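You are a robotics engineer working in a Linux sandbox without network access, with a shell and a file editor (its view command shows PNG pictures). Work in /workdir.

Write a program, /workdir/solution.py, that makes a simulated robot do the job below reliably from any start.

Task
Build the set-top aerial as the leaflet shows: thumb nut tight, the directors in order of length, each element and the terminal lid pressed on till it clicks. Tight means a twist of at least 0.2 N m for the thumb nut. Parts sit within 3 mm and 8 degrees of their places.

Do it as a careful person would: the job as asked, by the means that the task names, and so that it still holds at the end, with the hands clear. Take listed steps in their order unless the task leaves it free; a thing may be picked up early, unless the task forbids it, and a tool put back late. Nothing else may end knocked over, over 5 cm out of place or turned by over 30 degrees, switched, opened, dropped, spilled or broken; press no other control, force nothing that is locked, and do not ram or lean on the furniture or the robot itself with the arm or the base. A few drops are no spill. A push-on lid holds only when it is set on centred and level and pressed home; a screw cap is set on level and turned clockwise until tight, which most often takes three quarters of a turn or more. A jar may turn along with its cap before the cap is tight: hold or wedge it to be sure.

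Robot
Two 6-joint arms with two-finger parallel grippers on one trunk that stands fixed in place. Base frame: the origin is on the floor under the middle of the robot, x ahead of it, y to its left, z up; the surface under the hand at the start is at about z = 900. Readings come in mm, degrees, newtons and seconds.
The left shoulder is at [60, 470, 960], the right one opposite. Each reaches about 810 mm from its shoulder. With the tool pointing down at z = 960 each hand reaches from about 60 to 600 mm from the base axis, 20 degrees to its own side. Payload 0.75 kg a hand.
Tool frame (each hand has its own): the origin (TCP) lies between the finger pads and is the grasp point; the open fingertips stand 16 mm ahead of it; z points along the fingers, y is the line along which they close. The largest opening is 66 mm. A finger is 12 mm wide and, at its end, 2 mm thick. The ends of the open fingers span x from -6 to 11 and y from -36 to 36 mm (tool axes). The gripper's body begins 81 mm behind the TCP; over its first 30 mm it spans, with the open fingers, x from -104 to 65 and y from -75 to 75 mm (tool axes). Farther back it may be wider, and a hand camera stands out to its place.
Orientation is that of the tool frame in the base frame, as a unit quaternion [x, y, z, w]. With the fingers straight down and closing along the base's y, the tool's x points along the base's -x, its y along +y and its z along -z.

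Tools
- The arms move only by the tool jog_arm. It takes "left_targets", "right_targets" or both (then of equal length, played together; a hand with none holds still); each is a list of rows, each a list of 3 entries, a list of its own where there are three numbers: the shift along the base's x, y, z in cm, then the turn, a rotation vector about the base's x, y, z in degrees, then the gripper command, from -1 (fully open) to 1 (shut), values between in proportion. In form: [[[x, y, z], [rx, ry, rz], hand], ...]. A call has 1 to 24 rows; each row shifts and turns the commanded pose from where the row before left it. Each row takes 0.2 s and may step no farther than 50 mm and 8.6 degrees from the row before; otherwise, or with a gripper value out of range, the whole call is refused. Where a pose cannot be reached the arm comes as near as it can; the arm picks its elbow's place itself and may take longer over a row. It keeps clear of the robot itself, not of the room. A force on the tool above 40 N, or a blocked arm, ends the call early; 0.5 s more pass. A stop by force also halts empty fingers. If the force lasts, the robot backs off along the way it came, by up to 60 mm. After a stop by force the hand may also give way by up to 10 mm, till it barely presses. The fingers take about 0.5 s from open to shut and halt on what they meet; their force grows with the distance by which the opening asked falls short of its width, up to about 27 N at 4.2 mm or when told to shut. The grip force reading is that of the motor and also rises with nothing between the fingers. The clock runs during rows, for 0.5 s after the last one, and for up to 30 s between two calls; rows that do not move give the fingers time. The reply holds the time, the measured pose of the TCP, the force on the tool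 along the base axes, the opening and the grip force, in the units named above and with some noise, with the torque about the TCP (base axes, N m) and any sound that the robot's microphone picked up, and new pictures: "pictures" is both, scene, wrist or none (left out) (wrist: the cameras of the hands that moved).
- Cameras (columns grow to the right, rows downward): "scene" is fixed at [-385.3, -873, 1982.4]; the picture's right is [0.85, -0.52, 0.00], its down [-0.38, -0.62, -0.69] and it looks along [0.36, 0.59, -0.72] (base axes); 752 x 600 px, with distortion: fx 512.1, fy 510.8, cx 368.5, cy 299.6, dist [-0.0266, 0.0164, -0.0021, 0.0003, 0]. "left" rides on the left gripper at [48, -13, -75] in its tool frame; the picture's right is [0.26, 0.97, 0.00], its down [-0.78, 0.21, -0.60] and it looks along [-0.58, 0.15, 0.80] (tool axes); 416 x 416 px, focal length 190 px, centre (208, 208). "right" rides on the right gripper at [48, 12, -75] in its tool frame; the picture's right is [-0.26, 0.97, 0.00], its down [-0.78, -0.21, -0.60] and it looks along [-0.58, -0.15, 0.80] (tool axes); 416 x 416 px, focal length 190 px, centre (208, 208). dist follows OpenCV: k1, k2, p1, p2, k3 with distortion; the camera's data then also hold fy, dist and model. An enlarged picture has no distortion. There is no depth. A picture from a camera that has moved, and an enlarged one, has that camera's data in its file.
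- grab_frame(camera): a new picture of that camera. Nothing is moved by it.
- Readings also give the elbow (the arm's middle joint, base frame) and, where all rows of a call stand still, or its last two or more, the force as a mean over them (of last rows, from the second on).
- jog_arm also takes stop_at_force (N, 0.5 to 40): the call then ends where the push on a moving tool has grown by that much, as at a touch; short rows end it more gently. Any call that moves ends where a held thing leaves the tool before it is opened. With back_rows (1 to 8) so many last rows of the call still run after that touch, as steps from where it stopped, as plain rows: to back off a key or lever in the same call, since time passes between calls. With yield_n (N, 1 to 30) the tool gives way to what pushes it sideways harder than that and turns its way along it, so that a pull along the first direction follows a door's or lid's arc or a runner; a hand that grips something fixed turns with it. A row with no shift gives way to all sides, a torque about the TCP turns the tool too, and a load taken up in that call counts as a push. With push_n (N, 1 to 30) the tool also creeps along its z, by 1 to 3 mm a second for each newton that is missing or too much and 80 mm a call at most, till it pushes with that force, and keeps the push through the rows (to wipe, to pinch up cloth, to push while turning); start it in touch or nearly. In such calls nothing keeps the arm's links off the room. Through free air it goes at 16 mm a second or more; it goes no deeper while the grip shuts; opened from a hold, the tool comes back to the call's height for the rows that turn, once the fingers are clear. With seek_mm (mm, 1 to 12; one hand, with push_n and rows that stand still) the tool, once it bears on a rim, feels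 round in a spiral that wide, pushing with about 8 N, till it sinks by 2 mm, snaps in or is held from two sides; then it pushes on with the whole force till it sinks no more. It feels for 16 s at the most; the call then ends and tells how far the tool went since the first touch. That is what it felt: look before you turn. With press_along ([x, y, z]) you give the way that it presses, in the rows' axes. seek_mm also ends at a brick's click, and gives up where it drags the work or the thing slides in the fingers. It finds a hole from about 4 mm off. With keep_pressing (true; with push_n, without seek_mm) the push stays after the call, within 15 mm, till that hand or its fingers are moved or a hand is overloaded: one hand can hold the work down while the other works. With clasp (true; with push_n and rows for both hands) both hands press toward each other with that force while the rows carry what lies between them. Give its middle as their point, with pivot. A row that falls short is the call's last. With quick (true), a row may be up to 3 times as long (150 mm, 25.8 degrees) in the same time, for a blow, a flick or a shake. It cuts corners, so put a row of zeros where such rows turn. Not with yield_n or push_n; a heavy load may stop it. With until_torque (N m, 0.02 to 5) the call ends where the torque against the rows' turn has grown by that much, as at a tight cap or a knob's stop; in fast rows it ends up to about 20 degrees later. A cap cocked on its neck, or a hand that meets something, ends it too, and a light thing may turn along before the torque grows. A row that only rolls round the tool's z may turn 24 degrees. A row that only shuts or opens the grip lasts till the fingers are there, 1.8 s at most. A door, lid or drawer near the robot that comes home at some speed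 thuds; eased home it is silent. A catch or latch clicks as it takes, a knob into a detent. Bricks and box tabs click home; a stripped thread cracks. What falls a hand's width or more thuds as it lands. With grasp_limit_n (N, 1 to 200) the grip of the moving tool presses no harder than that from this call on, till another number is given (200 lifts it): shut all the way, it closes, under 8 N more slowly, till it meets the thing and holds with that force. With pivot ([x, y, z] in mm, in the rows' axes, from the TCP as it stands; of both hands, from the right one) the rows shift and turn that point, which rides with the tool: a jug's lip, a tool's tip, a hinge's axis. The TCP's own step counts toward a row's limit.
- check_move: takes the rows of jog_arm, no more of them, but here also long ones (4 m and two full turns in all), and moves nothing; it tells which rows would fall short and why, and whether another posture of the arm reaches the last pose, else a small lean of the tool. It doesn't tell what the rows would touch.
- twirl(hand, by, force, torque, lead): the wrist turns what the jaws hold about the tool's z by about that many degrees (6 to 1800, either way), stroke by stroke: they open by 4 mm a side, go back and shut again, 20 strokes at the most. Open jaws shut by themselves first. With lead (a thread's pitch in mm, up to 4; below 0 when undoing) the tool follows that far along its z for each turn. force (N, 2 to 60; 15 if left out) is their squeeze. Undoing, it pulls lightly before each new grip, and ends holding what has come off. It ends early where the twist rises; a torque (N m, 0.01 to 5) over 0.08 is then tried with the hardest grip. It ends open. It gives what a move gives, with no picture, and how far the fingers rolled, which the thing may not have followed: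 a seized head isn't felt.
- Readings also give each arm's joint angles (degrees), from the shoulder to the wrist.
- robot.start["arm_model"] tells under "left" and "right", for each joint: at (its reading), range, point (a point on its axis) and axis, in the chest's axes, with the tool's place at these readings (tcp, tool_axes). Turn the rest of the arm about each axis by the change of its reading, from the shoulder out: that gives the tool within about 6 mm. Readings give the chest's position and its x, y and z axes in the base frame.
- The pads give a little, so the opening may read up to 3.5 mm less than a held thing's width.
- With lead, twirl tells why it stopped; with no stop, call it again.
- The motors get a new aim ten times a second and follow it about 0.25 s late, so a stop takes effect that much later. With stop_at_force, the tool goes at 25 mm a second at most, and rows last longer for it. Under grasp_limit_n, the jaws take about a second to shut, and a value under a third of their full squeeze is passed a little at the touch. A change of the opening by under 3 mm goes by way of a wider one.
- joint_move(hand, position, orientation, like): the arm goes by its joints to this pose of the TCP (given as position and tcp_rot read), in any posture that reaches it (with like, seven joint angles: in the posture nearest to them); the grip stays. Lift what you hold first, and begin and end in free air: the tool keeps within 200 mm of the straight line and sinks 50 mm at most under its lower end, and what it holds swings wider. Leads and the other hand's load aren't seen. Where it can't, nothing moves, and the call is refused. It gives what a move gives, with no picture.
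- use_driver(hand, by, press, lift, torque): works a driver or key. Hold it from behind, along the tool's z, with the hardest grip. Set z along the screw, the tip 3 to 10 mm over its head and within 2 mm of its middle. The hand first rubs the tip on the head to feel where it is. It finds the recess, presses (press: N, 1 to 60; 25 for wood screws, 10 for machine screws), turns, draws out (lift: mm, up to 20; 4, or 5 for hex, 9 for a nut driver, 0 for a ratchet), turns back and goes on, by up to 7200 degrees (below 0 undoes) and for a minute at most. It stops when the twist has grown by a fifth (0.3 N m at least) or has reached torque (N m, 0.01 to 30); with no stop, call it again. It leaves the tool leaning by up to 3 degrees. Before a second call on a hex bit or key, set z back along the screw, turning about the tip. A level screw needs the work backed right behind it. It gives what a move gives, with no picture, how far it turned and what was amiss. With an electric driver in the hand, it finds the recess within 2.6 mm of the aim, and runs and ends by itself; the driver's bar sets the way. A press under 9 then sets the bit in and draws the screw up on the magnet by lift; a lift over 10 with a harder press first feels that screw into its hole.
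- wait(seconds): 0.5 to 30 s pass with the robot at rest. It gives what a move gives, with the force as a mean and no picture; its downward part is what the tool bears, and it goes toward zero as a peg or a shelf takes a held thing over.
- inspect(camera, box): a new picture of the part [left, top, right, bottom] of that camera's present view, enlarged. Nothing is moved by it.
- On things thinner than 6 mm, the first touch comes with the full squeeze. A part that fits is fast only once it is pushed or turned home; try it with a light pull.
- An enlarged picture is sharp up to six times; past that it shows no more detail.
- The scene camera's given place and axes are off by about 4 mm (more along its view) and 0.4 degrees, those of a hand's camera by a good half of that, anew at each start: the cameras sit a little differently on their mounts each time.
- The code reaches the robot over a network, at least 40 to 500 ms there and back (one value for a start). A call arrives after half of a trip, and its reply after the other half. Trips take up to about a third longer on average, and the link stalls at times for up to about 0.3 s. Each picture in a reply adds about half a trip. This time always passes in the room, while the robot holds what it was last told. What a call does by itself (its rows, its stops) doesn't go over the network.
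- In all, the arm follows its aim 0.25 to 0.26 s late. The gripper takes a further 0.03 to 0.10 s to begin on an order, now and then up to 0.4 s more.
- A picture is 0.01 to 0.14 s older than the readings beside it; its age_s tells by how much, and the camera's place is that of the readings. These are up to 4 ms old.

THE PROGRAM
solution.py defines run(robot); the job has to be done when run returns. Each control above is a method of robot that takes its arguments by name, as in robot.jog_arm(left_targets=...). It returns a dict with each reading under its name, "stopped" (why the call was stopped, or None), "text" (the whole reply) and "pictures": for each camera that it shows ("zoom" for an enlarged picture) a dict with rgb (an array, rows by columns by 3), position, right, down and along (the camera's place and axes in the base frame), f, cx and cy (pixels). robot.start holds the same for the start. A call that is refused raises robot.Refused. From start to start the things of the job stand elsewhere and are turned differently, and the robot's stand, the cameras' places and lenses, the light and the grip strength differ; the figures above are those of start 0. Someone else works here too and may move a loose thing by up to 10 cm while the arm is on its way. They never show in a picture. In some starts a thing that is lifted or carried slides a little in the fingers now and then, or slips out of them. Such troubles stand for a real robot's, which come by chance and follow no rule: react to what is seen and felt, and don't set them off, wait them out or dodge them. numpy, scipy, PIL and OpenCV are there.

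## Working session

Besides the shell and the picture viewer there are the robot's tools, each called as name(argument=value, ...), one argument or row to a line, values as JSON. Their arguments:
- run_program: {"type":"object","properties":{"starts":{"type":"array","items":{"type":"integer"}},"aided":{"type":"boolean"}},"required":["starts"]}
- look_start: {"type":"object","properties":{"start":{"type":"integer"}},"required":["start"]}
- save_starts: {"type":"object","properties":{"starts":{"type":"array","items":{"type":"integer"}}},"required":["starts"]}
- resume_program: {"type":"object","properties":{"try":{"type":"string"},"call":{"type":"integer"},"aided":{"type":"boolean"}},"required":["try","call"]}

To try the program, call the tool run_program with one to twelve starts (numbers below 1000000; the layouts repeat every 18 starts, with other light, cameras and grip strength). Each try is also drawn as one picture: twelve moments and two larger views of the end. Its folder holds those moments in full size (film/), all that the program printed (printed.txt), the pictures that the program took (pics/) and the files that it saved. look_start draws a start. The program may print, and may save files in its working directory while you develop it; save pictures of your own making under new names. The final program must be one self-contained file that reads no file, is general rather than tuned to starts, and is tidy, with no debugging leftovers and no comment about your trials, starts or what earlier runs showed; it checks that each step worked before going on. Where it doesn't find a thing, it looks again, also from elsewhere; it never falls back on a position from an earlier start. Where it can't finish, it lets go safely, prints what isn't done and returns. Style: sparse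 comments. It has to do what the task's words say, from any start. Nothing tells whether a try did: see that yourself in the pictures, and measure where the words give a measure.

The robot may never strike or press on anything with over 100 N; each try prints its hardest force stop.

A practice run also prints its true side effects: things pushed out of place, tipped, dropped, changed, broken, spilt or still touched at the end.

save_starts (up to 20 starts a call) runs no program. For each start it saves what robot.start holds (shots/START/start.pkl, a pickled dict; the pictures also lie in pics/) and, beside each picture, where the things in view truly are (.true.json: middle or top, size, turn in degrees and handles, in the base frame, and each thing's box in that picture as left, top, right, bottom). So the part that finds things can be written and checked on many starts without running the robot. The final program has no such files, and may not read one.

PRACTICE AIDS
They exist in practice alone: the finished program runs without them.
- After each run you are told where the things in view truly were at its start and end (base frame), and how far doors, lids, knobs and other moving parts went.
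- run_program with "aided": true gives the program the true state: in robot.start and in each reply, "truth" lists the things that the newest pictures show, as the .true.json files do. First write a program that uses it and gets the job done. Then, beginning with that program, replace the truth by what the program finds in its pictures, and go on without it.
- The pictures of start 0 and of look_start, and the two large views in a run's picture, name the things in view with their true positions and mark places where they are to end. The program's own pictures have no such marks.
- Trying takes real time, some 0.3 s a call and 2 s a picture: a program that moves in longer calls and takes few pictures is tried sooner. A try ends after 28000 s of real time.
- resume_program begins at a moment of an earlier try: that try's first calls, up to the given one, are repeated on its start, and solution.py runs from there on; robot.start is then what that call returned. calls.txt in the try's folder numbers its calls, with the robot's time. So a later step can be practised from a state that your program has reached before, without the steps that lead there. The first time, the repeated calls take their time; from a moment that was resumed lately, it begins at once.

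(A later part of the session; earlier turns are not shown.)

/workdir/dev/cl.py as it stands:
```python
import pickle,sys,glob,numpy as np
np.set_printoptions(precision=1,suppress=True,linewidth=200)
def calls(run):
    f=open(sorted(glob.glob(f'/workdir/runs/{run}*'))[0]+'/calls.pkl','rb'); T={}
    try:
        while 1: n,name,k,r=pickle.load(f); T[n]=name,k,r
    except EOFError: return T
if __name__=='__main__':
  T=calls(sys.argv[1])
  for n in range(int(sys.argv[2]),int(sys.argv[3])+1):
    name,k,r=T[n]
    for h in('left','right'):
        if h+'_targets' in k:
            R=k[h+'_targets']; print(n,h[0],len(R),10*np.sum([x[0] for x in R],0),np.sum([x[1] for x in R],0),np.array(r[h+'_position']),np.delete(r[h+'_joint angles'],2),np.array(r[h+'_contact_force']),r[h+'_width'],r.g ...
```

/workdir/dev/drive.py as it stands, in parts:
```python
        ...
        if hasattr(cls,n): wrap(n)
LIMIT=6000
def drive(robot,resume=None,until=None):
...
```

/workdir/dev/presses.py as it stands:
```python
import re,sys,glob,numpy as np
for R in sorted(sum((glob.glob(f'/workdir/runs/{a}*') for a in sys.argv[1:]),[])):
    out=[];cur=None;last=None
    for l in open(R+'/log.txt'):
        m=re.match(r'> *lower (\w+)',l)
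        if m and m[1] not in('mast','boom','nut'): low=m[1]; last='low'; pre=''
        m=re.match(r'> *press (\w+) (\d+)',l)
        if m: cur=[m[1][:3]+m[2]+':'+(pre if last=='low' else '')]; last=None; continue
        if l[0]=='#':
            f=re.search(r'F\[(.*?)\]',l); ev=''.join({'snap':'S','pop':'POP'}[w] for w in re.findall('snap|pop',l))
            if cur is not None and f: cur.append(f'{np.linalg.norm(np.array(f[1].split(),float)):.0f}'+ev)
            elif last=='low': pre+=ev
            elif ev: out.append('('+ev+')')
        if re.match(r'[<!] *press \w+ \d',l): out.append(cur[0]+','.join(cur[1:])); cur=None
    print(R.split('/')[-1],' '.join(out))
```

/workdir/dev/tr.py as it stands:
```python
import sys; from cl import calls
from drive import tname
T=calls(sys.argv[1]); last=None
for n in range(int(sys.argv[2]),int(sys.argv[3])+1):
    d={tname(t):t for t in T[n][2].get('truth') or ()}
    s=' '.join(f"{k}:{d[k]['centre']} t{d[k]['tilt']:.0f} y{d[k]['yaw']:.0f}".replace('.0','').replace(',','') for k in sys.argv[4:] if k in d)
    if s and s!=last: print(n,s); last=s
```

run_program(
  starts=[0,4,131,136,145,146,147,151,153,155,161],
  aided=true,
)

```text
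start 0: the program ran to its end; ended at 1746 s after 789 calls; force stops 0; side effects: none; picture: runs/030_start0/film.png
truly, at the start (base frame, mm): aerial foot middle [491.0, -126.0, 923.0], turned -93.0 degrees; mast middle [380.0, -294.0, 963.0], turned 172.0 degrees; boom middle [275.0, -155.0, 907.0], turned -90.0 degrees; thumb nut middle [405.0, -381.0, 907.0], turned 74.0 degrees; reflector middle [405.0, -600.0, 954.0], turned -90.0 degrees; dipole middle [482.0, -547.0, 923.0], turned -95.0 degrees; director middle [425.0, 161.0, 926.0], turned -86.0 degrees; director middle [417.0, 269.0, 926.0], turned -86.0 degrees; director middle [484.0, 90.0, 919.0], turned -85.0 degrees; director middle [422.0, 197.0, 926.0], turned -86.0 degrees; director middle [281.0, 69.0, 926.0], turned 3.0 degrees; director middle [420.0, 233.0, 926.0], turned -86.0 degrees; director middle [243.0, 50.0, 911.0], turned -177.0 degrees; terminal lid middle [397.0, -667.0, 908.0], turned 173.0 degrees; director board middle [425.0, 161.0, 912.0], turned -86.0 degrees; fittings board middle [405.0, -520.0, 915.0], turned -90.0 degrees
truly, at the end (base frame, mm): aerial foot middle [386.0, -106.0, 923.0], turned -109.0 degrees; mast middle [385.0, -106.0, 975.0], turned -109.0 degrees; boom middle [402.0, -59.0, 1015.0], turned 70.0 degrees; thumb nut middle [385.0, -106.0, 1030.0], turned -108.0 degrees; reflector middle [331.0, -257.0, 1054.0], turned 70.0 degrees; dipole middle [352.0, -199.0, 1030.0], turned 70.0 degrees; director middle [371.0, -146.0, 1026.0], turned 70.0 degrees; director middle [399.0, -67.0, 1025.0], turned 69.0 degrees; director middle [414.0, -25.0, 1025.0], turned -110.0 degrees; director middle [429.0, 16.0, 1025.0], turned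 69.0 degrees; director middle [444.0, 57.0, 1025.0], turned 71.0 degrees; director middle [459.0, 99.0, 1025.0], turned -109.0 degrees; director middle [473.0, 139.0, 1025.0], turned -110.0 degrees; terminal lid middle [352.0, -198.0, 1047.0], turned -110.0 degrees; fittings board middle [405.0, -520.0, 915.0], turned -90.0 degrees; director board middle [425.0, 161.0, 912.0], turned -86.0 degrees
2 prints: the foot is not where it was. | The aerial is built.
calls 789 real 3028 cpu 257 mem 444

start 4: the program ran to its end; ended at 1652 s after 784 calls; force stops 0; side effects: none; picture: runs/030_start4/film.png
truly, at the start (base frame, mm): aerial foot middle [455.0, -132.0, 923.0], turned 176.0 degrees; mast middle [461.0, -329.0, 963.0], turned -87.0 degrees; boom middle [274.0, -101.0, 907.0], turned -90.0 degrees; thumb nut middle [474.0, -271.0, 907.0], turned -20.0 degrees; reflector middle [405.0, -550.0, 954.0], turned -90.0 degrees; dipole middle [383.0, -466.0, 924.0], turned 89.0 degrees; director middle [420.0, 220.0, 926.0], turned -90.0 degrees; director middle [420.0, 328.0, 926.0], turned -90.0 degrees; director middle [420.0, 148.0, 926.0], turned -90.0 degrees; director middle [277.0, 206.0, 911.0], turned -14.0 degrees; director middle [458.0, 104.0, 919.0], turned -98.0 degrees; director middle [402.0, 424.0, 911.0], turned 66.0 degrees; director middle [307.0, 31.0, 911.0], turned -55.0 degrees; terminal lid middle [408.0, -399.0, 916.0], turned 180.0 degrees; director board middle [420.0, 220.0, 912.0], turned -90.0 degrees; flat screwdriver middle [677.0, 287.0, 912.0], turned 32.0 degrees
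truly, at the end (base frame, mm): aerial foot middle [397.0, -107.0, 923.0], turned -95.0 degrees; mast middle [397.0, -108.0, 975.0], turned -95.0 degrees; boom middle [401.0, -57.0, 1015.0], turned 85.0 degrees; thumb nut middle [397.0, -108.0, 1030.0], turned -89.0 degrees; reflector middle [382.0, -266.0, 1054.0], turned -95.0 degrees; dipole middle [388.0, -205.0, 1030.0], turned -96.0 degrees; director middle [393.0, -149.0, 1026.0], turned 84.0 degrees; director middle [401.0, -65.0, 1026.0], turned -95.0 degrees; director middle [405.0, -21.0, 1025.0], turned -95.0 degrees; director middle [409.0, 22.0, 1025.0], turned 85.0 degrees; director middle [413.0, 66.0, 1025.0], turned -95.0 degrees; director middle [417.0, 110.0, 1025.0], turned -95.0 degrees; director middle [421.0, 153.0, 1025.0], turned -95.0 degrees; terminal lid middle [388.0, -205.0, 1047.0], turned 84.0 degrees; fittings board middle [404.0, -470.0, 915.0], turned -90.0 degrees; director board middle [419.0, 220.0, 912.0], turned -91.0 degrees
2 prints: the right hand is held up. | The aerial is built.
calls 784 real 2913 cpu 215 mem 440

start 131: the program ran to its end; ended at 1726 s after 847 calls; force stops 0; side effects: none; picture: runs/030_start131/film.png
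truly, at the start (base frame, mm): aerial foot middle [583.0, -43.0, 923.0], turned -114.0 degrees; mast middle [451.0, -293.0, 971.0], turned -1.0 degrees; boom middle [361.0, 115.0, 907.0], turned -87.0 degrees; thumb nut middle [386.0, -303.0, 911.0], turned 143.0 degrees; reflector middle [529.0, -434.0, 954.0], turned -92.0 degrees; dipole middle [531.0, -374.0, 930.0], turned -92.0 degrees; director middle [530.0, 346.0, 926.0], turned -89.0 degrees; director middle [543.0, 152.0, 912.0], turned 108.0 degrees; director middle [504.0, 296.0, 919.0], turned -86.0 degrees; director middle [529.0, 382.0, 926.0], turned -89.0 degrees; director middle [533.0, 238.0, 926.0], turned -89.0 degrees; director middle [494.0, 503.0, 913.0], turned 40.0 degrees; director middle [338.0, 118.0, 909.0], turned -168.0 degrees; terminal lid middle [515.0, -285.0, 916.0], turned 47.0 degrees; director board middle [530.0, 346.0, 912.0], turned -89.0 degrees; fittings board middle [532.0, -354.0, 915.0], turned -92.0 degrees
truly, at the end (base frame, mm): aerial foot middle [409.0, -83.0, 923.0], turned -74.0 degrees; mast middle [409.0, -84.0, 975.0], turned 106.0 degrees; boom middle [395.0, -35.0, 1015.0], turned 106.0 degrees; thumb nut middle [409.0, -83.0, 1030.0], turned 62.0 degrees; reflector middle [452.0, -237.0, 1054.0], turned -74.0 degrees; dipole middle [435.0, -178.0, 1030.0], turned -74.0 degrees; director middle [420.0, -124.0, 1026.0], turned 106.0 degrees; director middle [398.0, -43.0, 1025.0], turned 105.0 degrees; director middle [386.0, -1.0, 1025.0], turned -75.0 degrees; director middle [374.0, 42.0, 1025.0], turned -73.0 degrees; director middle [362.0, 84.0, 1025.0], turned 106.0 degrees; director middle [350.0, 126.0, 1025.0], turned -73.0 degrees;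 director middle [338.0, 168.0, 1025.0], turned -73.0 degrees; terminal lid middle [435.0, -178.0, 1047.0], turned -75.0 degrees; lid middle [540.0, -605.0, 1110.0], turned -90.0 degrees; enamel mug middle [420.0, -605.0, 940.0], turned -180.0 degrees
3 prints: the orange is not where it was. | the fingers have no hold on the nut. | The aerial is built.
calls 847 real 3011 cpu 227 mem 446

start 136: the program ran to its end; ended at 1814 s after 916 calls; force stops 0; side effects: none; picture: runs/030_start136/film.png
truly, at the start (base frame, mm): aerial foot middle [478.0, -240.0, 923.0], turned -73.0 degrees; mast middle [288.0, -651.0, 963.0], turned 176.0 degrees; boom middle [275.0, -155.0, 907.0], turned -90.0 degrees; thumb nut middle [361.0, -435.0, 915.0], turned -146.0 degrees; reflector middle [405.0, -600.0, 954.0], turned -90.0 degrees; dipole middle [405.0, -540.0, 930.0], turned -90.0 degrees; director middle [420.0, 170.0, 926.0], turned -90.0 degrees; director middle [420.0, 278.0, 926.0], turned -90.0 degrees; director middle [499.0, 117.0, 919.0], turned 100.0 degrees; director middle [377.0, 361.0, 911.0], turned 95.0 degrees; director middle [296.0, -6.0, 911.0], turned -114.0 degrees; director middle [420.0, 242.0, 926.0], turned -90.0 degrees; director middle [434.0, 1.0, 911.0], turned 37.0 degrees; terminal lid middle [329.0, -293.0, 908.0], turned -76.0 degrees; director board middle [420.0, 170.0, 912.0], turned -90.0 degrees; fittings board middle [405.0, -520.0, 915.0], turned -90.0 degrees
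truly, at the end (base frame, mm): aerial foot middle [397.0, -121.0, 923.0], turned -120.0 degrees; mast middle [397.0, -121.0, 975.0], turned -120.0 degrees; boom middle [421.0, -78.0, 1015.0], turned 61.0 degrees; thumb nut middle [397.0, -121.0, 1030.0], turned -91.0 degrees; reflector middle [320.0, -261.0, 1054.0], turned 61.0 degrees; dipole middle [350.0, -207.0, 1030.0], turned -119.0 degrees; director middle [377.0, -158.0, 1026.0], turned 61.0 degrees; director middle [417.0, -85.0, 1025.0], turned 61.0 degrees; director middle [438.0, -46.0, 1025.0], turned 61.0 degrees; director middle [460.0, -8.0, 1025.0], turned 60.0 degrees; director middle [481.0, 31.0, 1025.0], turned -118.0 degrees; director middle [502.0, 69.0, 1025.0], turned -119.0 degrees; director middle [523.0, 107.0, 1025.0], turned 61.0 degrees; terminal lid middle [350.0, -207.0, 1047.0], turned 61.0 degrees; fittings board middle [405.0, -520.0, 915.0], turned -90.0 degrees; director board middle [420.0, 170.0, 912.0], turned -90.0 degrees
2 prints: the dipole slipped out of the fingers. | The aerial is built.
calls 916 real 3073 cpu 237 mem 433

start 145: the program ran to its end; ended at 1913 s after 775 calls; force stops 0; side effects: none; picture: runs/030_start145/film.png
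truly, at the start (base frame, mm): aerial foot middle [460.0, -178.0, 923.0], turned -95.0 degrees; mast middle [410.0, -350.0, 911.0], turned -169.0 degrees; boom middle [264.0, -139.0, 907.0], turned -94.0 degrees; thumb nut middle [324.0, -143.0, 907.0], turned 48.0 degrees; reflector middle [405.0, -600.0, 954.0], turned -90.0 degrees; dipole middle [405.0, -540.0, 930.0], turned -90.0 degrees; director middle [409.0, 162.0, 926.0], turned -88.0 degrees; director middle [343.0, 330.0, 911.0], turned -42.0 degrees; director middle [411.0, 90.0, 926.0], turned -88.0 degrees; director middle [232.0, 98.0, 911.0], turned -7.0 degrees; director middle [473.0, 16.0, 911.0], turned 80.0 degrees; director middle [407.0, 234.0, 926.0], turned -88.0 degrees; director middle [410.0, 126.0, 926.0], turned -88.0 degrees; terminal lid middle [344.0, -480.0, 916.0], turned 2.0 degrees; director board middle [409.0, 162.0, 912.0], turned -88.0 degrees; flat screwdriver middle [677.0, 237.0, 912.0], turned 32.0 degrees
truly, at the end (base frame, mm): aerial foot middle [431.0, -228.0, 923.0], turned -106.0 degrees; mast middle [431.0, -228.0, 975.0], turned -105.0 degrees; boom middle [445.0, -180.0, 1015.0], turned 74.0 degrees; thumb nut middle [431.0, -228.0, 1030.0], turned -172.0 degrees; reflector middle [388.0, -382.0, 1054.0], turned -105.0 degrees; dipole middle [405.0, -322.0, 1030.0], turned 75.0 degrees; director middle [420.0, -268.0, 1026.0], turned 74.0 degrees; director middle [443.0, -187.0, 1026.0], turned 74.0 degrees; director middle [455.0, -145.0, 1025.0], turned 74.0 degrees; director middle [466.0, -103.0, 1025.0], turned 72.0 degrees; director middle [478.0, -60.0, 1025.0], turned 74.0 degrees; director middle [490.0, -18.0, 1025.0], turned -105.0 degrees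; director middle [502.0, 24.0, 1025.0], turned -105.0 degrees; terminal lid middle [405.0, -322.0, 1047.0], turned 74.0 degrees; fittings board middle [404.0, -520.0, 915.0], turned -90.0 degrees; director board middle [410.0, 160.0, 912.0], turned -88.0 degrees
2 prints: the mast slipped out of the fingers. | The aerial is built.
calls 775 real 2984 cpu 227 mem 417

start 146: the program ran to its end; ended at 1961 s after 877 calls; force stops 0; side effects: none; picture: runs/030_start146/film.png
truly, at the start (base frame, mm): aerial foot middle [532.0, 41.0, 923.0], turned -103.0 degrees; mast middle [517.0, -136.0, 963.0], turned 33.0 degrees; boom middle [285.0, 43.0, 907.0], turned -89.0 degrees; thumb nut middle [306.0, -306.0, 909.0], turned 94.0 degrees; reflector middle [455.0, -400.0, 954.0], turned -90.0 degrees; dipole middle [455.0, -340.0, 930.0], turned -90.0 degrees; director middle [350.0, 44.0, 911.0], turned 161.0 degrees; director middle [405.0, 537.0, 911.0], turned -156.0 degrees; director middle [468.0, 284.0, 926.0], turned -86.0 degrees; director middle [461.0, 392.0, 926.0], turned -86.0 degrees; director middle [471.0, 248.0, 926.0], turned -86.0 degrees; director middle [459.0, 427.0, 926.0], turned -86.0 degrees; director middle [349.0, 233.0, 911.0], turned 175.0 degrees; terminal lid middle [316.0, -232.0, 916.0], turned 176.0 degrees; director board middle [464.0, 356.0, 912.0], turned -86.0 degrees; fittings board middle [455.0, -320.0, 915.0], turned -90.0 degrees
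truly, at the end (base frame, mm): aerial foot middle [374.0, -79.0, 923.0], turned -88.0 degrees; mast middle [374.0, -79.0, 975.0], turned 93.0 degrees; boom middle [371.0, -28.0, 1015.0], turned 92.0 degrees; thumb nut middle [373.0, -79.0, 1030.0], turned 154.0 degrees; reflector middle [379.0, -238.0, 1054.0], turned -87.0 degrees; dipole middle [377.0, -176.0, 1030.0], turned 92.0 degrees; director middle [375.0, -120.0, 1026.0], turned -88.0 degrees; director middle [372.0, -36.0, 1026.0], turned -88.0 degrees; director middle [370.0, 8.0, 1025.0], turned -88.0 degrees; director middle [368.0, 51.0, 1025.0], turned 92.0 degrees; director middle [367.0, 95.0, 1025.0], turned 93.0 degrees; director middle [365.0, 139.0, 1025.0], turned 93.0 degrees; director middle [363.0, 182.0, 1025.0], turned -87.0 degrees; terminal lid middle [377.0, -176.0, 1047.0], turned -88.0 degrees; lid middle [490.0, -555.0, 1110.0], turned -90.0 degrees; enamel mug middle [370.0, -555.0, 940.0], turned -180.0 degrees
2 prints: the nut slipped out of the fingers. | The aerial is built.
calls 877 real 3051 cpu 324 mem 428

start 147: the program ran to its end; ended at 3941 s after 1653 calls; force stops 0; side effects: ae reflector is still touched; picture: runs/030_start147/film.png
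truly, at the start (base frame, mm): aerial foot middle [511.0, -100.0, 923.0], turned -93.0 degrees; mast middle [445.0, -434.0, 971.0], turned 30.0 degrees; boom middle [319.0, -75.0, 907.0], turned -90.0 degrees; thumb nut middle [417.0, -335.0, 907.0], turned -131.0 degrees; reflector middle [431.0, -555.0, 954.0], turned -90.0 degrees; dipole middle [431.0, -495.0, 930.0], turned -90.0 degrees; director middle [489.0, 241.0, 926.0], turned -85.0 degrees; director middle [326.0, 213.0, 911.0], turned 170.0 degrees; director middle [495.0, 169.0, 926.0], turned -85.0 degrees; director middle [485.0, 277.0, 926.0], turned -85.0 degrees; director middle [445.0, 418.0, 911.0], turned -77.0 degrees; director middle [482.0, 313.0, 926.0], turned -85.0 degrees; director middle [372.0, 5.0, 912.0], turned -25.0 degrees; terminal lid middle [521.0, -290.0, 908.0], turned 96.0 degrees; kettle lid middle [378.0, -855.0, 1037.0], turned 180.0 degrees; lid middle [490.0, -705.0, 1110.0], turned -90.0 degrees
truly, at the end (base frame, mm): aerial foot middle [458.0, -154.0, 923.0], turned 24.0 degrees; mast middle [457.0, -154.0, 975.0], turned -156.0 degrees; boom middle [412.0, -175.0, 1015.0], turned -155.0 degrees; thumb nut middle [456.0, -155.0, 1031.0], turned -156.0 degrees; reflector middle [387.0, 81.0, 1039.0], turned -169.0 degrees; dipole middle [431.0, -495.0, 930.0], turned -90.0 degrees; director middle [489.0, 241.0, 926.0], turned -85.0 degrees; director middle [381.0, -431.0, 919.0], turned -66.0 degrees; director middle [495.0, 169.0, 926.0], turned -85.0 degrees; director middle [485.0, 277.0, 926.0], turned -85.0 degrees; director middle [445.0, 418.0, 911.0], turned -77.0 degrees; director middle [482.0, 313.0, 926.0], turned -85.0 degrees; director middle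 [361.0, 245.0, 911.0], turned 174.0 degrees; terminal lid middle [536.0, -608.0, 908.0], turned 100.0 degrees; director board middle [489.0, 241.0, 912.0], turned -85.0 degrees; cross-head screwdriver middle [776.0, 180.0, 913.0], turned 16.0 degrees
CUT
9 prints: the fingers have no hold on the nut. | the reflector does not go onto its seat. | the reflector sits badly in the fingers. | no place to look from.
calls 1653 real 6019 cpu 430 mem 427

start 151: the program ran to its end; ended at 2272 s after 962 calls; force stops 0; side effects: none; picture: runs/030_start151/film.png
truly, at the start (base frame, mm): aerial foot middle [487.0, -80.0, 923.0], turned 89.0 degrees; mast middle [387.0, -614.0, 963.0], turned 172.0 degrees; boom middle [275.0, -105.0, 907.0], turned -90.0 degrees; thumb nut middle [447.0, -262.0, 907.0], turned 73.0 degrees; reflector middle [405.0, -550.0, 954.0], turned -90.0 degrees; dipole middle [336.0, -208.0, 915.0], turned -2.0 degrees; director middle [420.0, 220.0, 926.0], turned -90.0 degrees; director middle [420.0, 328.0, 926.0], turned -90.0 degrees; director middle [297.0, 170.0, 911.0], turned -5.0 degrees; director middle [376.0, 414.0, 911.0], turned -95.0 degrees; director middle [489.0, 136.0, 920.0], turned 98.0 degrees; director middle [420.0, 292.0, 926.0], turned -90.0 degrees; director middle [297.0, 30.0, 911.0], turned 95.0 degrees; terminal lid middle [405.0, -320.0, 908.0], turned -114.0 degrees; director board middle [420.0, 220.0, 912.0], turned -90.0 degrees; flat screwdriver middle [677.0, 287.0, 912.0], turned 32.0 degrees
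truly, at the end (base frame, mm): aerial foot middle [372.0, -89.0, 923.0], turned 76.0 degrees; mast middle [372.0, -89.0, 975.0], turned -104.0 degrees; boom middle [384.0, -41.0, 1015.0], turned 76.0 degrees; thumb nut middle [372.0, -89.0, 1030.0], turned 163.0 degrees; reflector middle [333.0, -245.0, 1054.0], turned -105.0 degrees; dipole middle [348.0, -184.0, 1030.0], turned 76.0 degrees; director middle [362.0, -130.0, 1026.0], turned 76.0 degrees; director middle [382.0, -49.0, 1026.0], turned 76.0 degrees; director middle [392.0, -6.0, 1025.0], turned -104.0 degrees; director middle [403.0, 37.0, 1025.0], turned 76.0 degrees; director middle [413.0, 80.0, 1025.0], turned -104.0 degrees; director middle [424.0, 122.0, 1025.0], turned 77.0 degrees; director middle [434.0, 164.0, 1025.0], turned -104.0 degrees; terminal lid middle [348.0, -184.0, 1047.0], turned -103.0 degrees; fittings board middle [404.0, -470.0, 915.0], turned -90.0 degrees; director board middle [418.0, 220.0, 912.0], turned -89.0 degrees
3 prints: the nut is not where it was. | no grasp serves for the orange. | The aerial is built.
calls 962 real 3255 cpu 286 mem 439

start 153: the program ran to its end; ended at 1668 s after 811 calls; force stops 0; side effects: none; picture: runs/030_start153/film.png
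truly, at the start (base frame, mm): aerial foot middle [507.0, -6.0, 923.0], turned -89.0 degrees; mast middle [393.0, -212.0, 963.0], turned 23.0 degrees; boom middle [326.0, 33.0, 907.0], turned -88.0 degrees; thumb nut middle [306.0, -269.0, 909.0], turned -23.0 degrees; reflector middle [455.0, -450.0, 954.0], turned -90.0 degrees; dipole middle [455.0, -390.0, 930.0], turned -90.0 degrees; director middle [492.0, 322.0, 926.0], turned -88.0 degrees; director middle [424.0, 468.0, 911.0], turned -171.0 degrees; director middle [495.0, 250.0, 926.0], turned -88.0 degrees; director middle [491.0, 358.0, 926.0], turned -88.0 degrees; director middle [496.0, 214.0, 926.0], turned -88.0 degrees; director middle [333.0, 322.0, 911.0], turned 0.0 degrees; director middle [436.0, 165.0, 911.0], turned -92.0 degrees; terminal lid middle [460.0, -178.0, 908.0], turned -109.0 degrees; director board middle [492.0, 322.0, 912.0], turned -88.0 degrees; fittings board middle [455.0, -370.0, 915.0], turned -90.0 degrees
truly, at the end (base frame, mm): aerial foot middle [413.0, -131.0, 923.0], turned -88.0 degrees; mast middle [413.0, -132.0, 975.0], turned 92.0 degrees; boom middle [411.0, -82.0, 1015.0], turned 92.0 degrees; thumb nut middle [413.0, -132.0, 1030.0], turned 27.0 degrees; reflector middle [419.0, -292.0, 1054.0], turned -88.0 degrees; dipole middle [417.0, -230.0, 1030.0], turned 92.0 degrees; director middle [414.0, -174.0, 1026.0], turned 92.0 degrees; director middle [411.0, -90.0, 1026.0], turned -88.0 degrees; director middle [409.0, -46.0, 1026.0], turned 92.0 degrees; director middle [407.0, -2.0, 1026.0], turned -87.0 degrees; director middle [405.0, 42.0, 1026.0], turned -86.0 degrees; director middle [404.0, 86.0, 1025.0], turned 93.0 degrees; director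 middle [402.0, 129.0, 1025.0], turned 92.0 degrees; terminal lid middle [417.0, -230.0, 1047.0], turned -88.0 degrees; lid middle [490.0, -605.0, 1110.0], turned -90.0 degrees; fittings board middle [455.0, -370.0, 915.0], turned -90.0 degrees
2 prints: the lid is not where it was. | The aerial is built.
calls 811 real 2998 cpu 302 mem 433

start 155: the program ran to its end; ended at 1524 s after 766 calls; force stops 0; side effects: none; picture: runs/030_start155/film.png
truly, at the start (base frame, mm): aerial foot middle [526.0, 0.0, 923.0], turned 90.0 degrees; mast middle [524.0, -528.0, 963.0], turned 125.0 degrees; boom middle [325.0, -5.0, 907.0], turned -90.0 degrees; thumb nut middle [339.0, -308.0, 909.0], turned -76.0 degrees; reflector middle [495.0, -440.0, 954.0], turned -87.0 degrees; dipole middle [492.0, -380.0, 930.0], turned -87.0 degrees; director middle [334.0, 263.0, 911.0], turned 175.0 degrees; director middle [468.0, 417.0, 926.0], turned -87.0 degrees; director middle [354.0, 62.0, 911.0], turned 141.0 degrees; director middle [471.0, 346.0, 926.0], turned -87.0 degrees; director middle [524.0, 209.0, 920.0], turned -87.0 degrees; director middle [469.0, 381.0, 926.0], turned -87.0 degrees; director middle [474.0, 274.0, 926.0], turned -87.0 degrees; terminal lid middle [442.0, -266.0, 916.0], turned 61.0 degrees; director board middle [473.0, 310.0, 912.0], turned -87.0 degrees; fittings board middle [491.0, -360.0, 915.0], turned -87.0 degrees
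truly, at the end (base frame, mm): aerial foot middle [362.0, -120.0, 923.0], turned 79.0 degrees; mast middle [362.0, -120.0, 975.0], turned -101.0 degrees; boom middle [372.0, -71.0, 1015.0], turned 78.0 degrees; thumb nut middle [362.0, -120.0, 1030.0], turned -7.0 degrees; reflector middle [329.0, -276.0, 1054.0], turned 78.0 degrees; dipole middle [342.0, -216.0, 1030.0], turned 78.0 degrees; director middle [353.0, -161.0, 1026.0], turned -101.0 degrees; director middle [370.0, -78.0, 1025.0], turned 79.0 degrees; director middle [379.0, -35.0, 1025.0], turned -102.0 degrees; director middle [388.0, 8.0, 1025.0], turned -102.0 degrees; director middle [397.0, 51.0, 1025.0], turned -102.0 degrees; director middle [406.0, 94.0, 1025.0], turned 79.0 degrees; director middle [415.0, 136.0, 1025.0], turned 79.0 degrees; terminal lid middle [342.0, -216.0, 1047.0], turned -102.0 degrees; lid middle [490.0, -605.0, 1110.0], turned -90.0 degrees; director board middle [472.0, 309.0, 912.0], turned -87.0 degrees
1 prints: The aerial is built.
calls 766 real 2696 cpu 211 mem 436

start 161: the program ran to its end; ended at 1815 s after 756 calls; force stops 0; side effects: none; picture: runs/030_start161/film.png
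truly, at the start (base frame, mm): aerial foot middle [454.0, -45.0, 923.0], turned 14.0 degrees; mast middle [462.0, -554.0, 963.0], turned 146.0 degrees; boom middle [261.0, -58.0, 907.0], turned -87.0 degrees; thumb nut middle [413.0, -216.0, 907.0], turned 162.0 degrees; reflector middle [412.0, -493.0, 954.0], turned -88.0 degrees; dipole middle [363.0, -430.0, 923.0], turned -90.0 degrees; director middle [444.0, 258.0, 926.0], turned -88.0 degrees; director middle [381.0, 410.0, 911.0], turned -107.0 degrees; director middle [447.0, 186.0, 926.0], turned -88.0 degrees; director middle [442.0, 294.0, 926.0], turned -88.0 degrees; director middle [448.0, 150.0, 926.0], turned -88.0 degrees; director middle [441.0, 330.0, 926.0], turned -88.0 degrees; director middle [275.0, 254.0, 911.0], turned -21.0 degrees; terminal lid middle [322.0, -257.0, 908.0], turned 89.0 degrees; director board middle [444.0, 258.0, 912.0], turned -88.0 degrees; fittings board middle [409.0, -413.0, 915.0], turned -88.0 degrees
truly, at the end (base frame, mm): aerial foot middle [354.0, -60.0, 923.0], turned 94.0 degrees; mast middle [354.0, -60.0, 975.0], turned -86.0 degrees; boom middle [351.0, -11.0, 1015.0], turned 94.0 degrees; thumb nut middle [354.0, -60.0, 1030.0], turned 123.0 degrees; reflector middle [365.0, -220.0, 1054.0], turned -86.0 degrees; dipole middle [360.0, -158.0, 1030.0], turned 94.0 degrees; director middle [357.0, -102.0, 1026.0], turned 94.0 degrees; director middle [351.0, -19.0, 1026.0], turned -86.0 degrees; director middle [348.0, 25.0, 1025.0], turned 92.0 degrees; director middle [345.0, 69.0, 1025.0], turned 93.0 degrees; director middle [343.0, 113.0, 1025.0], turned 94.0 degrees; director middle [340.0, 157.0, 1025.0], turned 94.0 degrees; director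 middle [337.0, 200.0, 1025.0], turned 94.0 degrees; terminal lid middle [360.0, -158.0, 1047.0], turned 94.0 degrees; fittings board middle [409.0, -413.0, 915.0], turned -88.0 degrees; lid middle [440.0, -655.0, 1110.0], turned -90.0 degrees
2 prints: the orange is not where it was. | The aerial is built.
calls 756 real 2912 cpu 204 mem 439
```

```bash
cd /workdir; for r in runs/030*; do dev/ov $(basename $r) | tr '\n' ' ' | sed 's/| [a-z_]*@[0-9]* H*\.\?|/|/g; s/| [a-z_]*@[0-9]* H*\.\?|/|/g' | cut -c1-900; echo; done; python dev/presses.py 030 | cut -c1-260
```

```text
-- 030_start0 | set_foot@58 AA <104 foot is not where it was.> A| tighten@274 F| red@484 H.| orange@528 H.P| purple@716 .| white@751 . <786 The aerial is built.> 789 

-- 030_start131 | set_foot@52 A <59 orange is not where it was.> AAHHA| tighten@286  <312 fingers have no hold on nut.> FF| red@571 H.| blue@726 .P| white@808 . <843 The aerial is built.> 847 

-- 030_start136 | set_foot@48 AHAA| tighten@258 F| dipole@428  <441 dipole slipped out of fingers.> F.| orange@575 H.P| purple@759 .| white@792 .F.FP <914 The aerial is built.> 916 

-- 030_start145 | set_foot@47 A <57 mast slipped out of fingers.> A| tighten@241 F| red@465 H.| blue@672 .| white@739 . <772 The aerial is built.> 775 

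-- 030_start146 | set_foot@114 AHHAA| nut@318  <330 nut slipped out of fingers.> F.| tighten@376 F| red@611 .| blue@762 .| white@828 . <873 The aerial is built.> 877 

-- 030_start147 | set_foot@110 AHA <148 white is not where it was.> AHA| boom@275 ...| tighten@382  <504 fingers have no hold on nut.> FF| reflector@697 ..... <813 reflector does not go onto its seat.> FHH.....+F. <1030 reflector sits badly in fingers.> F <1110 no place to look from.> FHH..... <1294 reflector does not go onto its seat.> FHH.....+F.....+FHH1653 

-- 030_start151 | set_foot@128 AAA| nut@315  <321 nut is not where it was.> F.| tighten@384 F| dipole@540 ..| orange@704 AH <741 no grasp serves for orange.> F.| purple@900 .| white@931 . <960 The aerial is built.> 962 

-- 030_start153 | set_foot@56 AAA <106 lid is not where it was.> A| tighten@294 F| red@501 H.| yellow@597 H.P| white@777 . <808 The aerial is built.> 811 

-- 030_start155 | set_foot@61 AHAAA| tighten@288 F| red@513 .| blue@666 .| white@730 . <762 The aerial is built.> 766 

-- 030_start161 | boom@128 ..| tighten@219 F| red@447 H.| orange@498  <505 orange is not where it was.> FH.| purple@681 .| white@715 . <752 The aerial is built.> 756 

-- 030_start4 | set_foot@52 AA| tighten@253  <306 right hand is held up.> FF| red@511 H.| green@626 .P| white@748 . <781 The aerial is built.> 784 

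030_start0 ref10:6,12S dip10:S lid10:4,12,13S red10:6S ora10:8,9,13,14,18,23,6,3 ora15:7S yel10:9S gre10:4S blu10:3,14S pur10:6,12S whi10:2,11S
030_start131 ref10:4,12S dip10:S lid10:6,13S red10:S ora10:6S yel5:5S gre10:4,13S blu5:9,3,8,1 blu15:5,14S pur10:7,11S whi10:5,7,12,15S
030_start136 ref10:6,10,11S dip10:S lid10:4,9,13S red10:9,14,14,17,18,18,7,4S ora10:7,11,12,12,14,25,3,5 ora15:7S yel10:6S gre10:9S blu10:4,12,15S pur10:4,11S whi10:3,10,15,12,12,6,8 whi10:3,8,12,15,15,12,7,9 whi15:4,14S
030_start145 ref10:3,4,10S dip10:6S lid10:13,14S red10:6S ora10:4S yel10:3S gre10:6S blu10:6S pur10:6,10S whi10:10S
030_start146 ref10:3,10S dip10:7S lid10:5,12,15S red10:S ora10:S yel10:S gre10:13S blu10:6,13S pur10:10S whi10:5,6,9S
030_start147 ref5:5,8,8,6 ref5:5,7,7,7 ref5:5,8,7,3 ref5:4,8,4,3 ref5:6,10,9,8 ref5:5,8,6,2 ref10:6,9,11,13,15,16,5,6 ref5:5,8,9,7 ref5:3,7,5,5 ref10:7,9,10,13,16,19,5,6 ref5:9,12,5,8 ref5:6,11,2,2 ref5:11,12,10,4 ref5:7,11,9,6 ref5:9,11,4,4 ref5:5,9,3,2 ref5:
030_start151 ref10:7S dip5:8,13,2,4 dip10:8S lid10:4,13,13S red10:5S ora10:5S yel10:S gre10:4,11S blu10:6,12S pur10:6,13S whi10:5,12S
030_start153 ref10:3,10S dip10:7S lid10:3,12,13,14S red10:3S ora10:6S yel10:3,7,12,10,15,15,9,6 yel15:3S gre10:10S blu10:7,13S pur10:9S whi10:7S
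030_start155 ref10:7S dip10:3,12S lid10:5,12S red10:S ora10:7S yel10:S gre10:4S blu10:5,13S pur10:6,11S whi10:11,12S
030_start161 ref10:4,5,14S dip10:4S lid10:8,13S red10:S ora10:6S yel5:8,10S gre5:10,12S blu10:6,11S pur10:2,9S whi10:2,4,10S
030_start4 ref10:4,10S dip10:9S lid10:13,14S red10:13,13S ora10:14S yel10:6S gre10:3,13,13,14,17,18,6,4 gre15:15,13,16S blu10:11S pur10:4,12S whi10:4,12S
```

```bash
cd /workdir; sed -i 's/^LIMIT=6000/LIMIT=4000/' dev/drive.py; dev/lg 030_start147 697 815 1 | grep -v "w[246][0-9]\.[0-9]/0\|feel" | cut -c1-135 | head -90
```

```text
697 < track boom [v695 v697] -> True (499.3 -138.8 1009.4 y13 t1.3) s0.44 [d[100.1 20.2 2.4] y-166 t1.0] 
697 < review boom -> True 
697 < find_aerial -> 3s
697 < tighten -> 32s
697 == fit_part_reflector call 697 time 1748 real 2771 cpu 225
697 > locate reflector
701 < examine reflector [] -> True (431.0 -557.4 922.6 y-90 t0.3) s0.65 [d[-0.1 -2.3 -1.4] y-90 t0.0] 
701 > fetch reflector 
701 > grip right reflector (0.0 3.2 47.0 y-90 t180.0) 11.80
#708 R [434.7 -553.7 969.1] F[4.7 -0.2 -0.1] w11.0/24.9 
#709 R [435.8 -554.1 996.6] F[0.4 -0.9 -3.5] w11.0/24.4 
709 > insert reflector
#710 R [298.9 -188.1 1094.0] F[-3.5 -3.7 -4.1] w11.0/25.1 
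#711 R [291.1 -182.1 1092.1] F[-1.5 -3.2 -3.0] w11.0/24.4 
#713 L [358.9 -15.1 1135.6] F[-6.9 6.1 -3.2] w33.1/0.1 
714 < track boom [v712 v714] -> True (503.0 -137.6 1009.9 y13 t1.3) s0.40 [d[103.8 21.3 2.9] y-166 t1.0] 
714 < watch reflector 1 -> True (295.4 -185.7 1046.4 y14 t0.9) s0.38 [d[ 0.9 -1.7 -0.1] y13 t1.0] 2s
#715 R [292.9 -182.6 1080.0] F[4.4 6.6 3.0] w11.0/25.0 
#717 L [379.7 -7.4 1102.0] F[-4.0 3.1 -0.6] w33.1/0.1 
#719 L [212.5 21.7 1181.2] F[2.3 -5.7 2.2] w33.1/0.1 
720 < track boom [v716 v718 v720] -> True (502.8 -137.8 1009.7 y13 t1.2) s0.41 [d[103.7 21.2 2.7] y-166 t1.0] 
720 < watch reflector 2 -> True (297.7 -187.5 1034.1 y13 t1.9) s0.44 [d[ 0.9 -2.1 0.1] y13 t2.0] 
#721 R [292.9 -181.3 1078.2] F[-3.6 -4.1 -4.0] w11.0/25.2 
#722 R [292.2 -181.0 1073.1] F[1.7 3.6 7.4] w11.0/25.6 
#723 R [292.0 -181.5 1072.6] F[2.6 3.6 7.3] w11.0/24.8 
723 < lower reflector (296.4 -183.8 1065.6 y-77 t178.7) -> False (297.1 -185.7 1026.5 y13 t1.9) s0.44 [d[ 1.3 -2.3 -0.5] y13 t2.0] 
#724 R [292.4 -181.5 1072.0] F[-2.8 -4.1 2.2] w11.0/25.1 
#725 R [292.4 -181.4 1071.9] F[0.5 0.7 8.3] w11.0/24.6 
#726 R [292.4 -181.4 1071.9] F[3.0 2.7 6.4] w11.0/25.2 
#727 R [292.4 -181.4 1072.1] F[2.8 2.4 5.2] w11.0/24.7 
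727 < press reflector 5 -> False (297.1 -186.5 1026.1 y13 t0.9) s0.44 [d[ 1.6 -2.5 -0.4] y14 t1.0] 
#729 L [367.2 -32.3 1096.1] F[-6.5 5.5 -2.3] w33.1/0.1 
#731 L [182.8 93.4 1185.9] F[1.3 -4.6 3.6] w33.1/0.0 
732 < track boom [v728 v730 v732] -> True (501.6 -138.4 1010.5 y13 t2.0) s0.45 [d[103.3 20.6 4. ] y-166 t2.0] 
732 < watch reflector -> True (297.1 -186.5 1027.3 y14 t1.3) s0.42 [d[ 1.5 -2.9 0.8] y14 t1.0] 2s
#733 R [292.3 -180.8 1080.7] F[-4.4 -2.9 -4.3] w11.0/25.0 
#735 L [375.0 -47.3 1080.5] F[-2.0 1.5 1.3] w33.1/0.1 
#737 L [218.3 11.9 1169.4] F[2.5 -6.7 3.9] w33.1/0.1 
738 < track boom [v734 v736 v738] -> True (503.0 -137.8 1009.7 y13 t1.2) s0.39 [d[103.9 21.2 2.7] y-166 t1.0] 
738 < watch reflector 2 -> True (297.8 -185.2 1036.9 y14 t1.9) s0.44 [d[ 1. -2.9 0.9] y14 t1.0] 
#739 R [294.1 -180.1 1079.0] F[-3.5 -3.8 -3.4] w11.0/24.9 
#740 R [292.6 -180.5 1076.8] F[4.6 5.1 1.3] w11.0/25.1 
#741 R [292.9 -181.6 1078.9] F[-4.0 -4.6 -3.9] w11.0/25.2 
#742 R [293.1 -180.8 1072.8] F[1.2 3.7 7.4] w11.0/25.3 
#743 R [292.1 -180.2 1072.0] F[2.2 2.7 8.7] w11.0/24.9 
743 < lower reflector (296.6 -182.9 1065.0 y-78 t178.8) -> False (297.6 -185.2 1026.8 y14 t1.9) s0.44 [d[ 1.7 -2.7 0.8] y13 t1.0] 
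#744 R [292.7 -180.4 1071.5] F[-3.0 -3.3 2.8] w11.0/25.3 
#745 R [292.7 -180.3 1071.3] F[-1.1 -1.9 6.6] w11.0/24.8 
#746 R [292.8 -180.3 1071.6] F[2.3 2.9 6.3] w11.0/25.4 
#747 R [292.9 -180.3 1071.8] F[1.7 3.2 6.2] w11.0/25.4 
747 < press reflector 5 -> False (297.8 -186.0 1026.6 y13 t1.1) s0.44 [d[ 1.3 -3. 0.6] y13 t1.0] 
#749 L [343.9 -10.7 1096.1] F[-6.0 4.8 -1.6] w33.1/0.0 
#751 L [380.8 14.5 1060.5] F[-6.2 3.3 -1.1] w33.1/0.1 
752 < track boom [v748 v750 v752] -> True (505.0 -137.1 1010.9 y13 t2.3) s0.48 [d[106.7 22. 4.4] y-166 t2.0] 
752 < watch reflector -> True (297.7 -186.2 1027.2 y13 t1.9) s0.41 [d[ 1.2 -2.4 0.1] y13 t1.0] 3s
#753 R [293.1 -181.3 1078.7] F[-2.2 -3.0 -3.1] w11.0/25.0 
#755 L [386.0 -27.4 1066.5] F[-9.0 7.6 -1.5] w33.1/0.1 
#757 L [198.6 68.0 1144.5] F[1.6 -5.9 2.0] w33.1/0.0 
758 < track boom [v754 v756 v758] -> True (502.9 -137.6 1009.8 y13 t1.3) s0.43 [d[103.7 20.4 2.8] y-166 t1.0] 
758 < watch reflector 2 -> True (298.6 -186.2 1034.5 y14 t1.1) s0.43 [d[ 1. -2.2 0.5] y13 t1.0] 2s
#759 R [293.0 -180.8 1078.2] F[5.1 5.5 1.5] w11.0/25.4 
#760 R [291.8 -180.5 1073.1] F[3.0 4.0 6.9] w11.0/25.0 
760 < lower reflector (296.4 -182.7 1064.6 y-78 t178.5) -> False (297.4 -185.9 1028.0 y13 t1.8) s0.43 [d[ 1.4 -3. 0.9] y13 t2.0] 
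#761 R [291.8 -179.8 1072.0] F[-3.5 -3.9 1.4] w11.0/25.0 
#762 R [291.8 -179.5 1071.5] F[-3.6 -2.7 6.2] w11.0/25.1 
#763 R [292.0 -179.4 1071.7] F[2.6 2.8 5.9] w11.0/24.9 
#764 R [292.0 -179.4 1071.9] F[0.1 0.7 3.3] w11.0/25.5 
764 < press reflector 5 -> False (297.1 -185.2 1026.8 y13 t1.3) s0.43 [d[ 1.5 -3. 0.8] y13 t1.0] 
#766 L [350.6 9.5 1097.9] F[-3.8 4.1 -1.2] w33.1/0.1 
#768 L [397.1 21.9 1098.7] F[-9.7 5.5 -2.5] w33.1/0.0 
#769 L [399.0 26.8 1095.9] F[-11.0 6.6 -3.5] w33.1/0.1 
770 < track boom [v765 v767 v770] -> True (501.8 -137.5 1010.1 y13 t2.1) s0.44 [d[103.6 20.6 3.6] y-166 t2.0] 
770 < watch reflector -> True (297.5 -184.9 1027.5 y13 t2.3) s0.42 [d[ 1.8 -1.9 0.5] y13 t2.0] 
#771 R [292.9 -179.9 1079.2] F[0.7 1.5 -3.4] w11.0/24.9 
#773 L [385.5 1.6 1092.6] F[10.3 -5.9 1.2] w33.1/0.0 
#774 L [384.6 1.3 1091.5] F[9.6 -6.7 0.8] w33.1/0.1 
#776 L [207.9 40.0 1124.6] F[0.1 -4.9 0.9] w33.1/0.0 
777 < track boom [v772 v775 v777] -> True (502.8 -137.2 1009.9 y13 t1.3) s0.39 [d[103.6 20.8 2.9] y-166 t1.0] 
777 < watch reflector 2 -> True (298.9 -185.5 1038.1 y12 t2.0) s0.46 [d[ 0.9 -2.2 0.1] y13 t2.0] 
#778 R [293.2 -179.8 1078.0] F[2.7 3.9 2.5] w11.0/24.8 
#779 R [292.7 -178.6 1072.5] F[0.7 4.1 8.6] w11.0/25.2 
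#780 R [292.2 -179.3 1072.5] F[2.6 5.0 7.6] w11.0/25.5 
780 < lower reflector (296.8 -181.5 1065.2 y-77 t178.7) -> False (297.6 -183.9 1026.6 y13 t1.8) s0.46 [d[ 1.7 -2.3 0.1] y13 t2.0] 
#781 R [292.7 -180.1 1072.2] F[-2.7 -2.9 0.7] w11.0/24.8 
#782 R [292.8 -180.3 1072.2] F[0.3 1.3 7.4] w11.0/25.1 
#783 R [292.9 -180.5 1072.6] F[1.0 1.2 3.3] w11.0/25.3 
#784 R [292.8 -180.8 1072.7] F[1.8 0.5 2.4] w11.0/24.9 
784 < press reflector 5 -> False (297.6 -186.4 1026.9 y13 t1.0) s0.46 [d[ 1.2 -3.1 -0.1] y14 t1.0] 
#786 L [333.7 41.5 1116.5] F[-5.4 4.3 -1.6] w33.1/0.0 
#788 L [391.3 -11.9 1043.6] F[-9.5 7.1 -0.3] w33.1/0.0 
```

```bash
cd /workdir; dev/lg 030_start147 378 530 | cut -c1-150 | head -70; cd dev; python tr.py 030_start147 440 506 foot nut | awk 'NR%2' | head -40
```

```text
382 < track nut [v380 v382] -> True (431.6 -142.4 1028.9 y80 t1.3) s0.79 [d[ 1.6 -3.2 -0.1] y-160 t1.0] 
382 < review nut -> True 
382 == tighten call 382 time 1003 real 1905 cpu 191
382 > tighten 
390 < track nut [v387 v390] -> True (431.5 -141.6 1029.9 y80 t0.7) s0.69 [d[ 1.5 -2.5 0.9] y-160 t1.0] 
419 < track nut [v418 v419] -> True (431.4 -141.6 1027.3 y84 t0.4) s0.64 [d[ 2.4 -2.6 0.8] y87 t1.0] 
446 < track nut [v445 v446] -> True (432.2 -141.8 1025.0 y73 t0.7) s0.61 [d[ 2.3 -2.8 0.5] y-22 t1.0] 
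#458 R [426.9 -140.2 1052.4] F[-1.3 -0.4 -1.5] w23.1/25.1 {'until_torque': 0.11} stopped in row 15 (right hand): the torque grew by the amount asked; 
458 > twist_home right 0.04
462 < twist right -> -0.01 
466 < twist right -> 0.14 
470 < twist right -> 0.19 
474 < twist right -> 0.17 
478 < twist right -> 0.15 
482 < twist right -> 0.29 
486 < twist right -> 0.16 
490 < twist right -> 0.21 
494 < twist right -> 0.28 
498 < twist right -> 0.41 
498 < twist_home right 0.04 -> True 
#499 R [429.4 -135.9 1046.0] F[-4.7 -4.0 -3.4] w40.4/0.0 ["right hand out of reach, approached as far as the arm can: row 1 (row 1: the arm can't take
#501 R [440.1 -146.4 1039.0] F[-8.3 -6.8 -4.2] w40.5/0.1 stopped in row 13 (right hand): the arm was blocked (hand on something outside); the comma 
504 ! tighten :: the fingers have no hold on the nut
504 PRINT Trying again: the fingers have no hold on the nut.
504 > withdraw 
506 > tighten 
506 > find_aerial 
512 < track foot [v509 v512] -> False (431.7 -144.8 899.8 y76 t0.1) s0.58 [d[-17.3 2.2 0.8] y14 t0.0] 
512 < review foot -> False 
512 > locate foot
516 < examine foot [] -> False (431.7 -144.8 899.8 y76 t0.1) s0.58 [d[-17.3 2.2 0.8] y14 t0.0] 
440 foot:[429 -141 923] t0 y-104 nut:[431 -139 1036] t1 y-23
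448 foot:[429 -141 923] t0 y-104 nut:[430 -140 1032] t1 y-22
450 foot:[429 -141 923] t0 y-104 nut:[429 -142 1035] t1 y66
456 foot:[429 -141 923] t0 y-104 nut:[430 -140 1031] t1 y68
458 foot:[429 -141 923] t0 y-104 nut:[429 -141 1035] t0 y-175
463 foot:[429 -141 923] t0 y-104 nut:[429 -140 1030] t0 y-178
467 foot:[429 -141 923] t0 y-104 nut:[430 -140 1030] t0 y176
474 foot:[429 -141 923] t0 y-104 nut:[429 -141 1030] t0 y174
477 foot:[429 -141 923] t0 y-104 nut:[429 -142 1030] t0 y174
480 foot:[429 -141 923] t0 y-104 nut:[429 -141 1030] t0 y167
484 foot:[429 -141 923] t0 y-104 nut:[429 -142 1030] t1 y167
487 foot:[429 -141 923] t0 y-104 nut:[428 -143 1030] t1 y167
492 foot:[429 -141 923] t0 y-104 nut:[427 -143 1031] t2 y167
494 foot:[429 -141 923] t0 y-104 nut:[426 -143 1031] t2 y166
499 foot:[429 -141 923] t0 y-104 nut:[430 -139 1031] t1 y164
501 foot:[449 -147 923] t0 y14 nut:[447 -147 1031] t1 y-76
504 foot:[449 -147 923] t0 y14 nut:[451 -143 1031] t2 y-76
```

```bash
cd /workdir; grep -A400 '^#447' runs/030_start147/log.txt | grep -B400 '^#506' | grep -v "wait\|insp" | cut -c1-420; python dev/cl.py 030_start147 495 502 | cut -c1-300
```

```text
#447 jog_  R [429.7 -140.5 1047.3] F[10.4 9.8 3.6] w41.3/0.1   
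#448 jog_  R [429.3 -140.8 1047.6] F[9.6 8.7 3.6] w24.6/24.9   
#449 jog_  R [428.2 -141.8 1048.7] F[4.5 5.3 1.8] w23.0/25.0 {'until_torque': 0.11}  
#450 jog_  R [428.2 -141.6 1050.8] F[3.5 4.1 -0.4] w23.0/24.9 {'until_torque': 0.11}  
#451 jog_  R [428.1 -141.6 1051.7] F[-1.1 -1.3 -2.1] w40.3/0.0   
#452 jog_  R [430.6 -141.0 1051.0] F[1.1 -0.1 1.8] w40.3/0.0   
#453 jog_  R [431.0 -138.7 1048.0] F[-6.0 -5.1 -3.5] w40.3/0.1   
#454 jog_  R [430.9 -138.5 1048.0] F[-5.8 -4.6 -3.8] w40.3/0.1   
#455 jog_  R [428.8 -140.3 1047.5] F[9.5 9.0 4.0] w40.3/0.0   
#456 jog_  R [428.4 -140.1 1048.5] F[7.6 5.4 0.7] w24.7/24.5   
#457 jog_  R [428.0 -140.6 1048.8] F[3.1 2.1 0.0] w24.7/25.1 {'until_torque': 0.11}  
#458 jog_  R [426.9 -140.2 1052.4] F[-1.3 -0.4 -1.5] w23.1/25.1 {'until_torque': 0.11} stopped in row 15 (right hand): the torque grew by the amount asked; the commanded pose is 
>  twist_home right 0.04
#459 jog_  R [427.6 -139.5 1047.3] F[-0.2 0.8 14.6] w23.1/25.0   
<   twist right -> -0.01  
#463 jog_  R [427.6 -139.0 1046.5] F[2.8 2.2 16.8] w23.1/24.7   
<   twist right -> 0.14  
#467 jog_  R [427.9 -138.8 1046.1] F[1.7 1.9 15.0] w23.2/24.9   
<   twist right -> 0.19  
#471 jog_  R [427.8 -138.3 1045.8] F[3.8 2.6 16.8] w24.1/25.3   
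<   twist right -> 0.17  
#475 jog_  R [427.8 -137.9 1045.5] F[-2.0 -1.2 8.9] w23.5/25.1   
<   twist right -> 0.15  
#479 jog_  R [428.4 -137.3 1045.7] F[-3.0 -2.1 8.5] w23.5/24.7   
<   twist right -> 0.29  
#483 jog_  R [429.2 -136.7 1045.4] F[1.4 1.2 10.5] w22.3/25.0   
<   twist right -> 0.16  
#487 jog_  R [429.5 -136.5 1045.4] F[4.5 3.9 14.2] w21.2/25.0   
<   twist right -> 0.21  
#491 jog_  R [429.9 -135.7 1045.6] F[10.1 8.0 16.8] w20.3/25.6   
<   twist right -> 0.28  
#495 jog_  R [429.8 -136.0 1045.6] F[6.5 5.0 14.1] w20.0/25.0   
<   twist right -> 0.41  
<  twist_home right 0.04 -> True  
#499 jog_  R [429.4 -135.9 1046.0] F[-4.7 -4.0 -3.4] w40.4/0.0   ["right hand out of reach, approached as far as the arm can: row 1 (row 1: the arm can't take that pose from this posture; short by 0.0 mm and 4.0 degrees)"]
#500 jog_  R [434.6 -140.7 1037.6] F[-9.8 -6.7 -5.1] w44.7/11.2   
#501 jog_  R [440.1 -146.4 1039.0] F[-8.3 -6.8 -4.2] w40.5/0.1  stopped in row 13 (right hand): the arm was blocked (hand on something outside); the comma 
#502 jog_  R [427.8 -138.5 1045.8] F[2.2 1.2 -2.3] w40.6/0.8   
#503 jog_  R [429.8 -139.2 1047.8] F[-8.3 -6.2 -4.4] w40.5/0.2   
#504 jog_  R [435.3 -146.7 1047.3] F[-8.3 -9.6 0.1] w19.5/25.5   
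! tighten  :: the fingers have no hold on the nut
PRINT Trying again: the fingers have no hold on the nut.
> withdraw 
#505 jog_  R [432.4 -142.2 1047.4] F[-4.1 -5.5 -1.4] w35.5/0.3   
#506 jog_  R [431.9 -142.6 1082.6] F[-8.6 -7.8 -5.4] w35.4/0.1   
495 r 1 [0. 0. 0.] [-0.1  0.1 -4. ] [ 429.8 -136.  1045.6] [ 41.1  29.5  50.3   2.5  99.2 163. ] [ 6.5  5.  14.1] 20.0   
499 r 2 [0. 0. 0.] [0. 0. 0.] [ 429.4 -135.9 1046. ] [ 41.1  29.5  50.3   2.5  99.3 163.8] [-4.7 -4.  -3.4] 40.4   ['right hand out of reach, approached as far as the arm can: row 1 (row 1: the arm']
500 r 24 [4.8 2.8 6.1] [  2.2  -6.7 117. ] [ 434.6 -140.7 1037.6] [ 39.7  31.8  48.1   4.3 101.7  51.1] [-9.8 -6.7 -5.1] 44.7   
501 r 24 [ 0.4 -2.4  1.2] [  0.3  -7.  172.1] [ 440.1 -146.4 1039. ] [ 40.4  32.8  45.9   0.1 103.4 -26.5] [-8.3 -6.8 -4.2] 40.5  stopped in row 13 (right hand): the arm was blocked (hand on something 
502 r 22 [-14.9   7.7  21.4] [  2.3  -4.8 126.4] [ 427.8 -138.5 1045.8] [  41.4   29.7   49.9    1.7  100.4 -150.6] [ 2.2  1.2 -2.3] 40.6   
```

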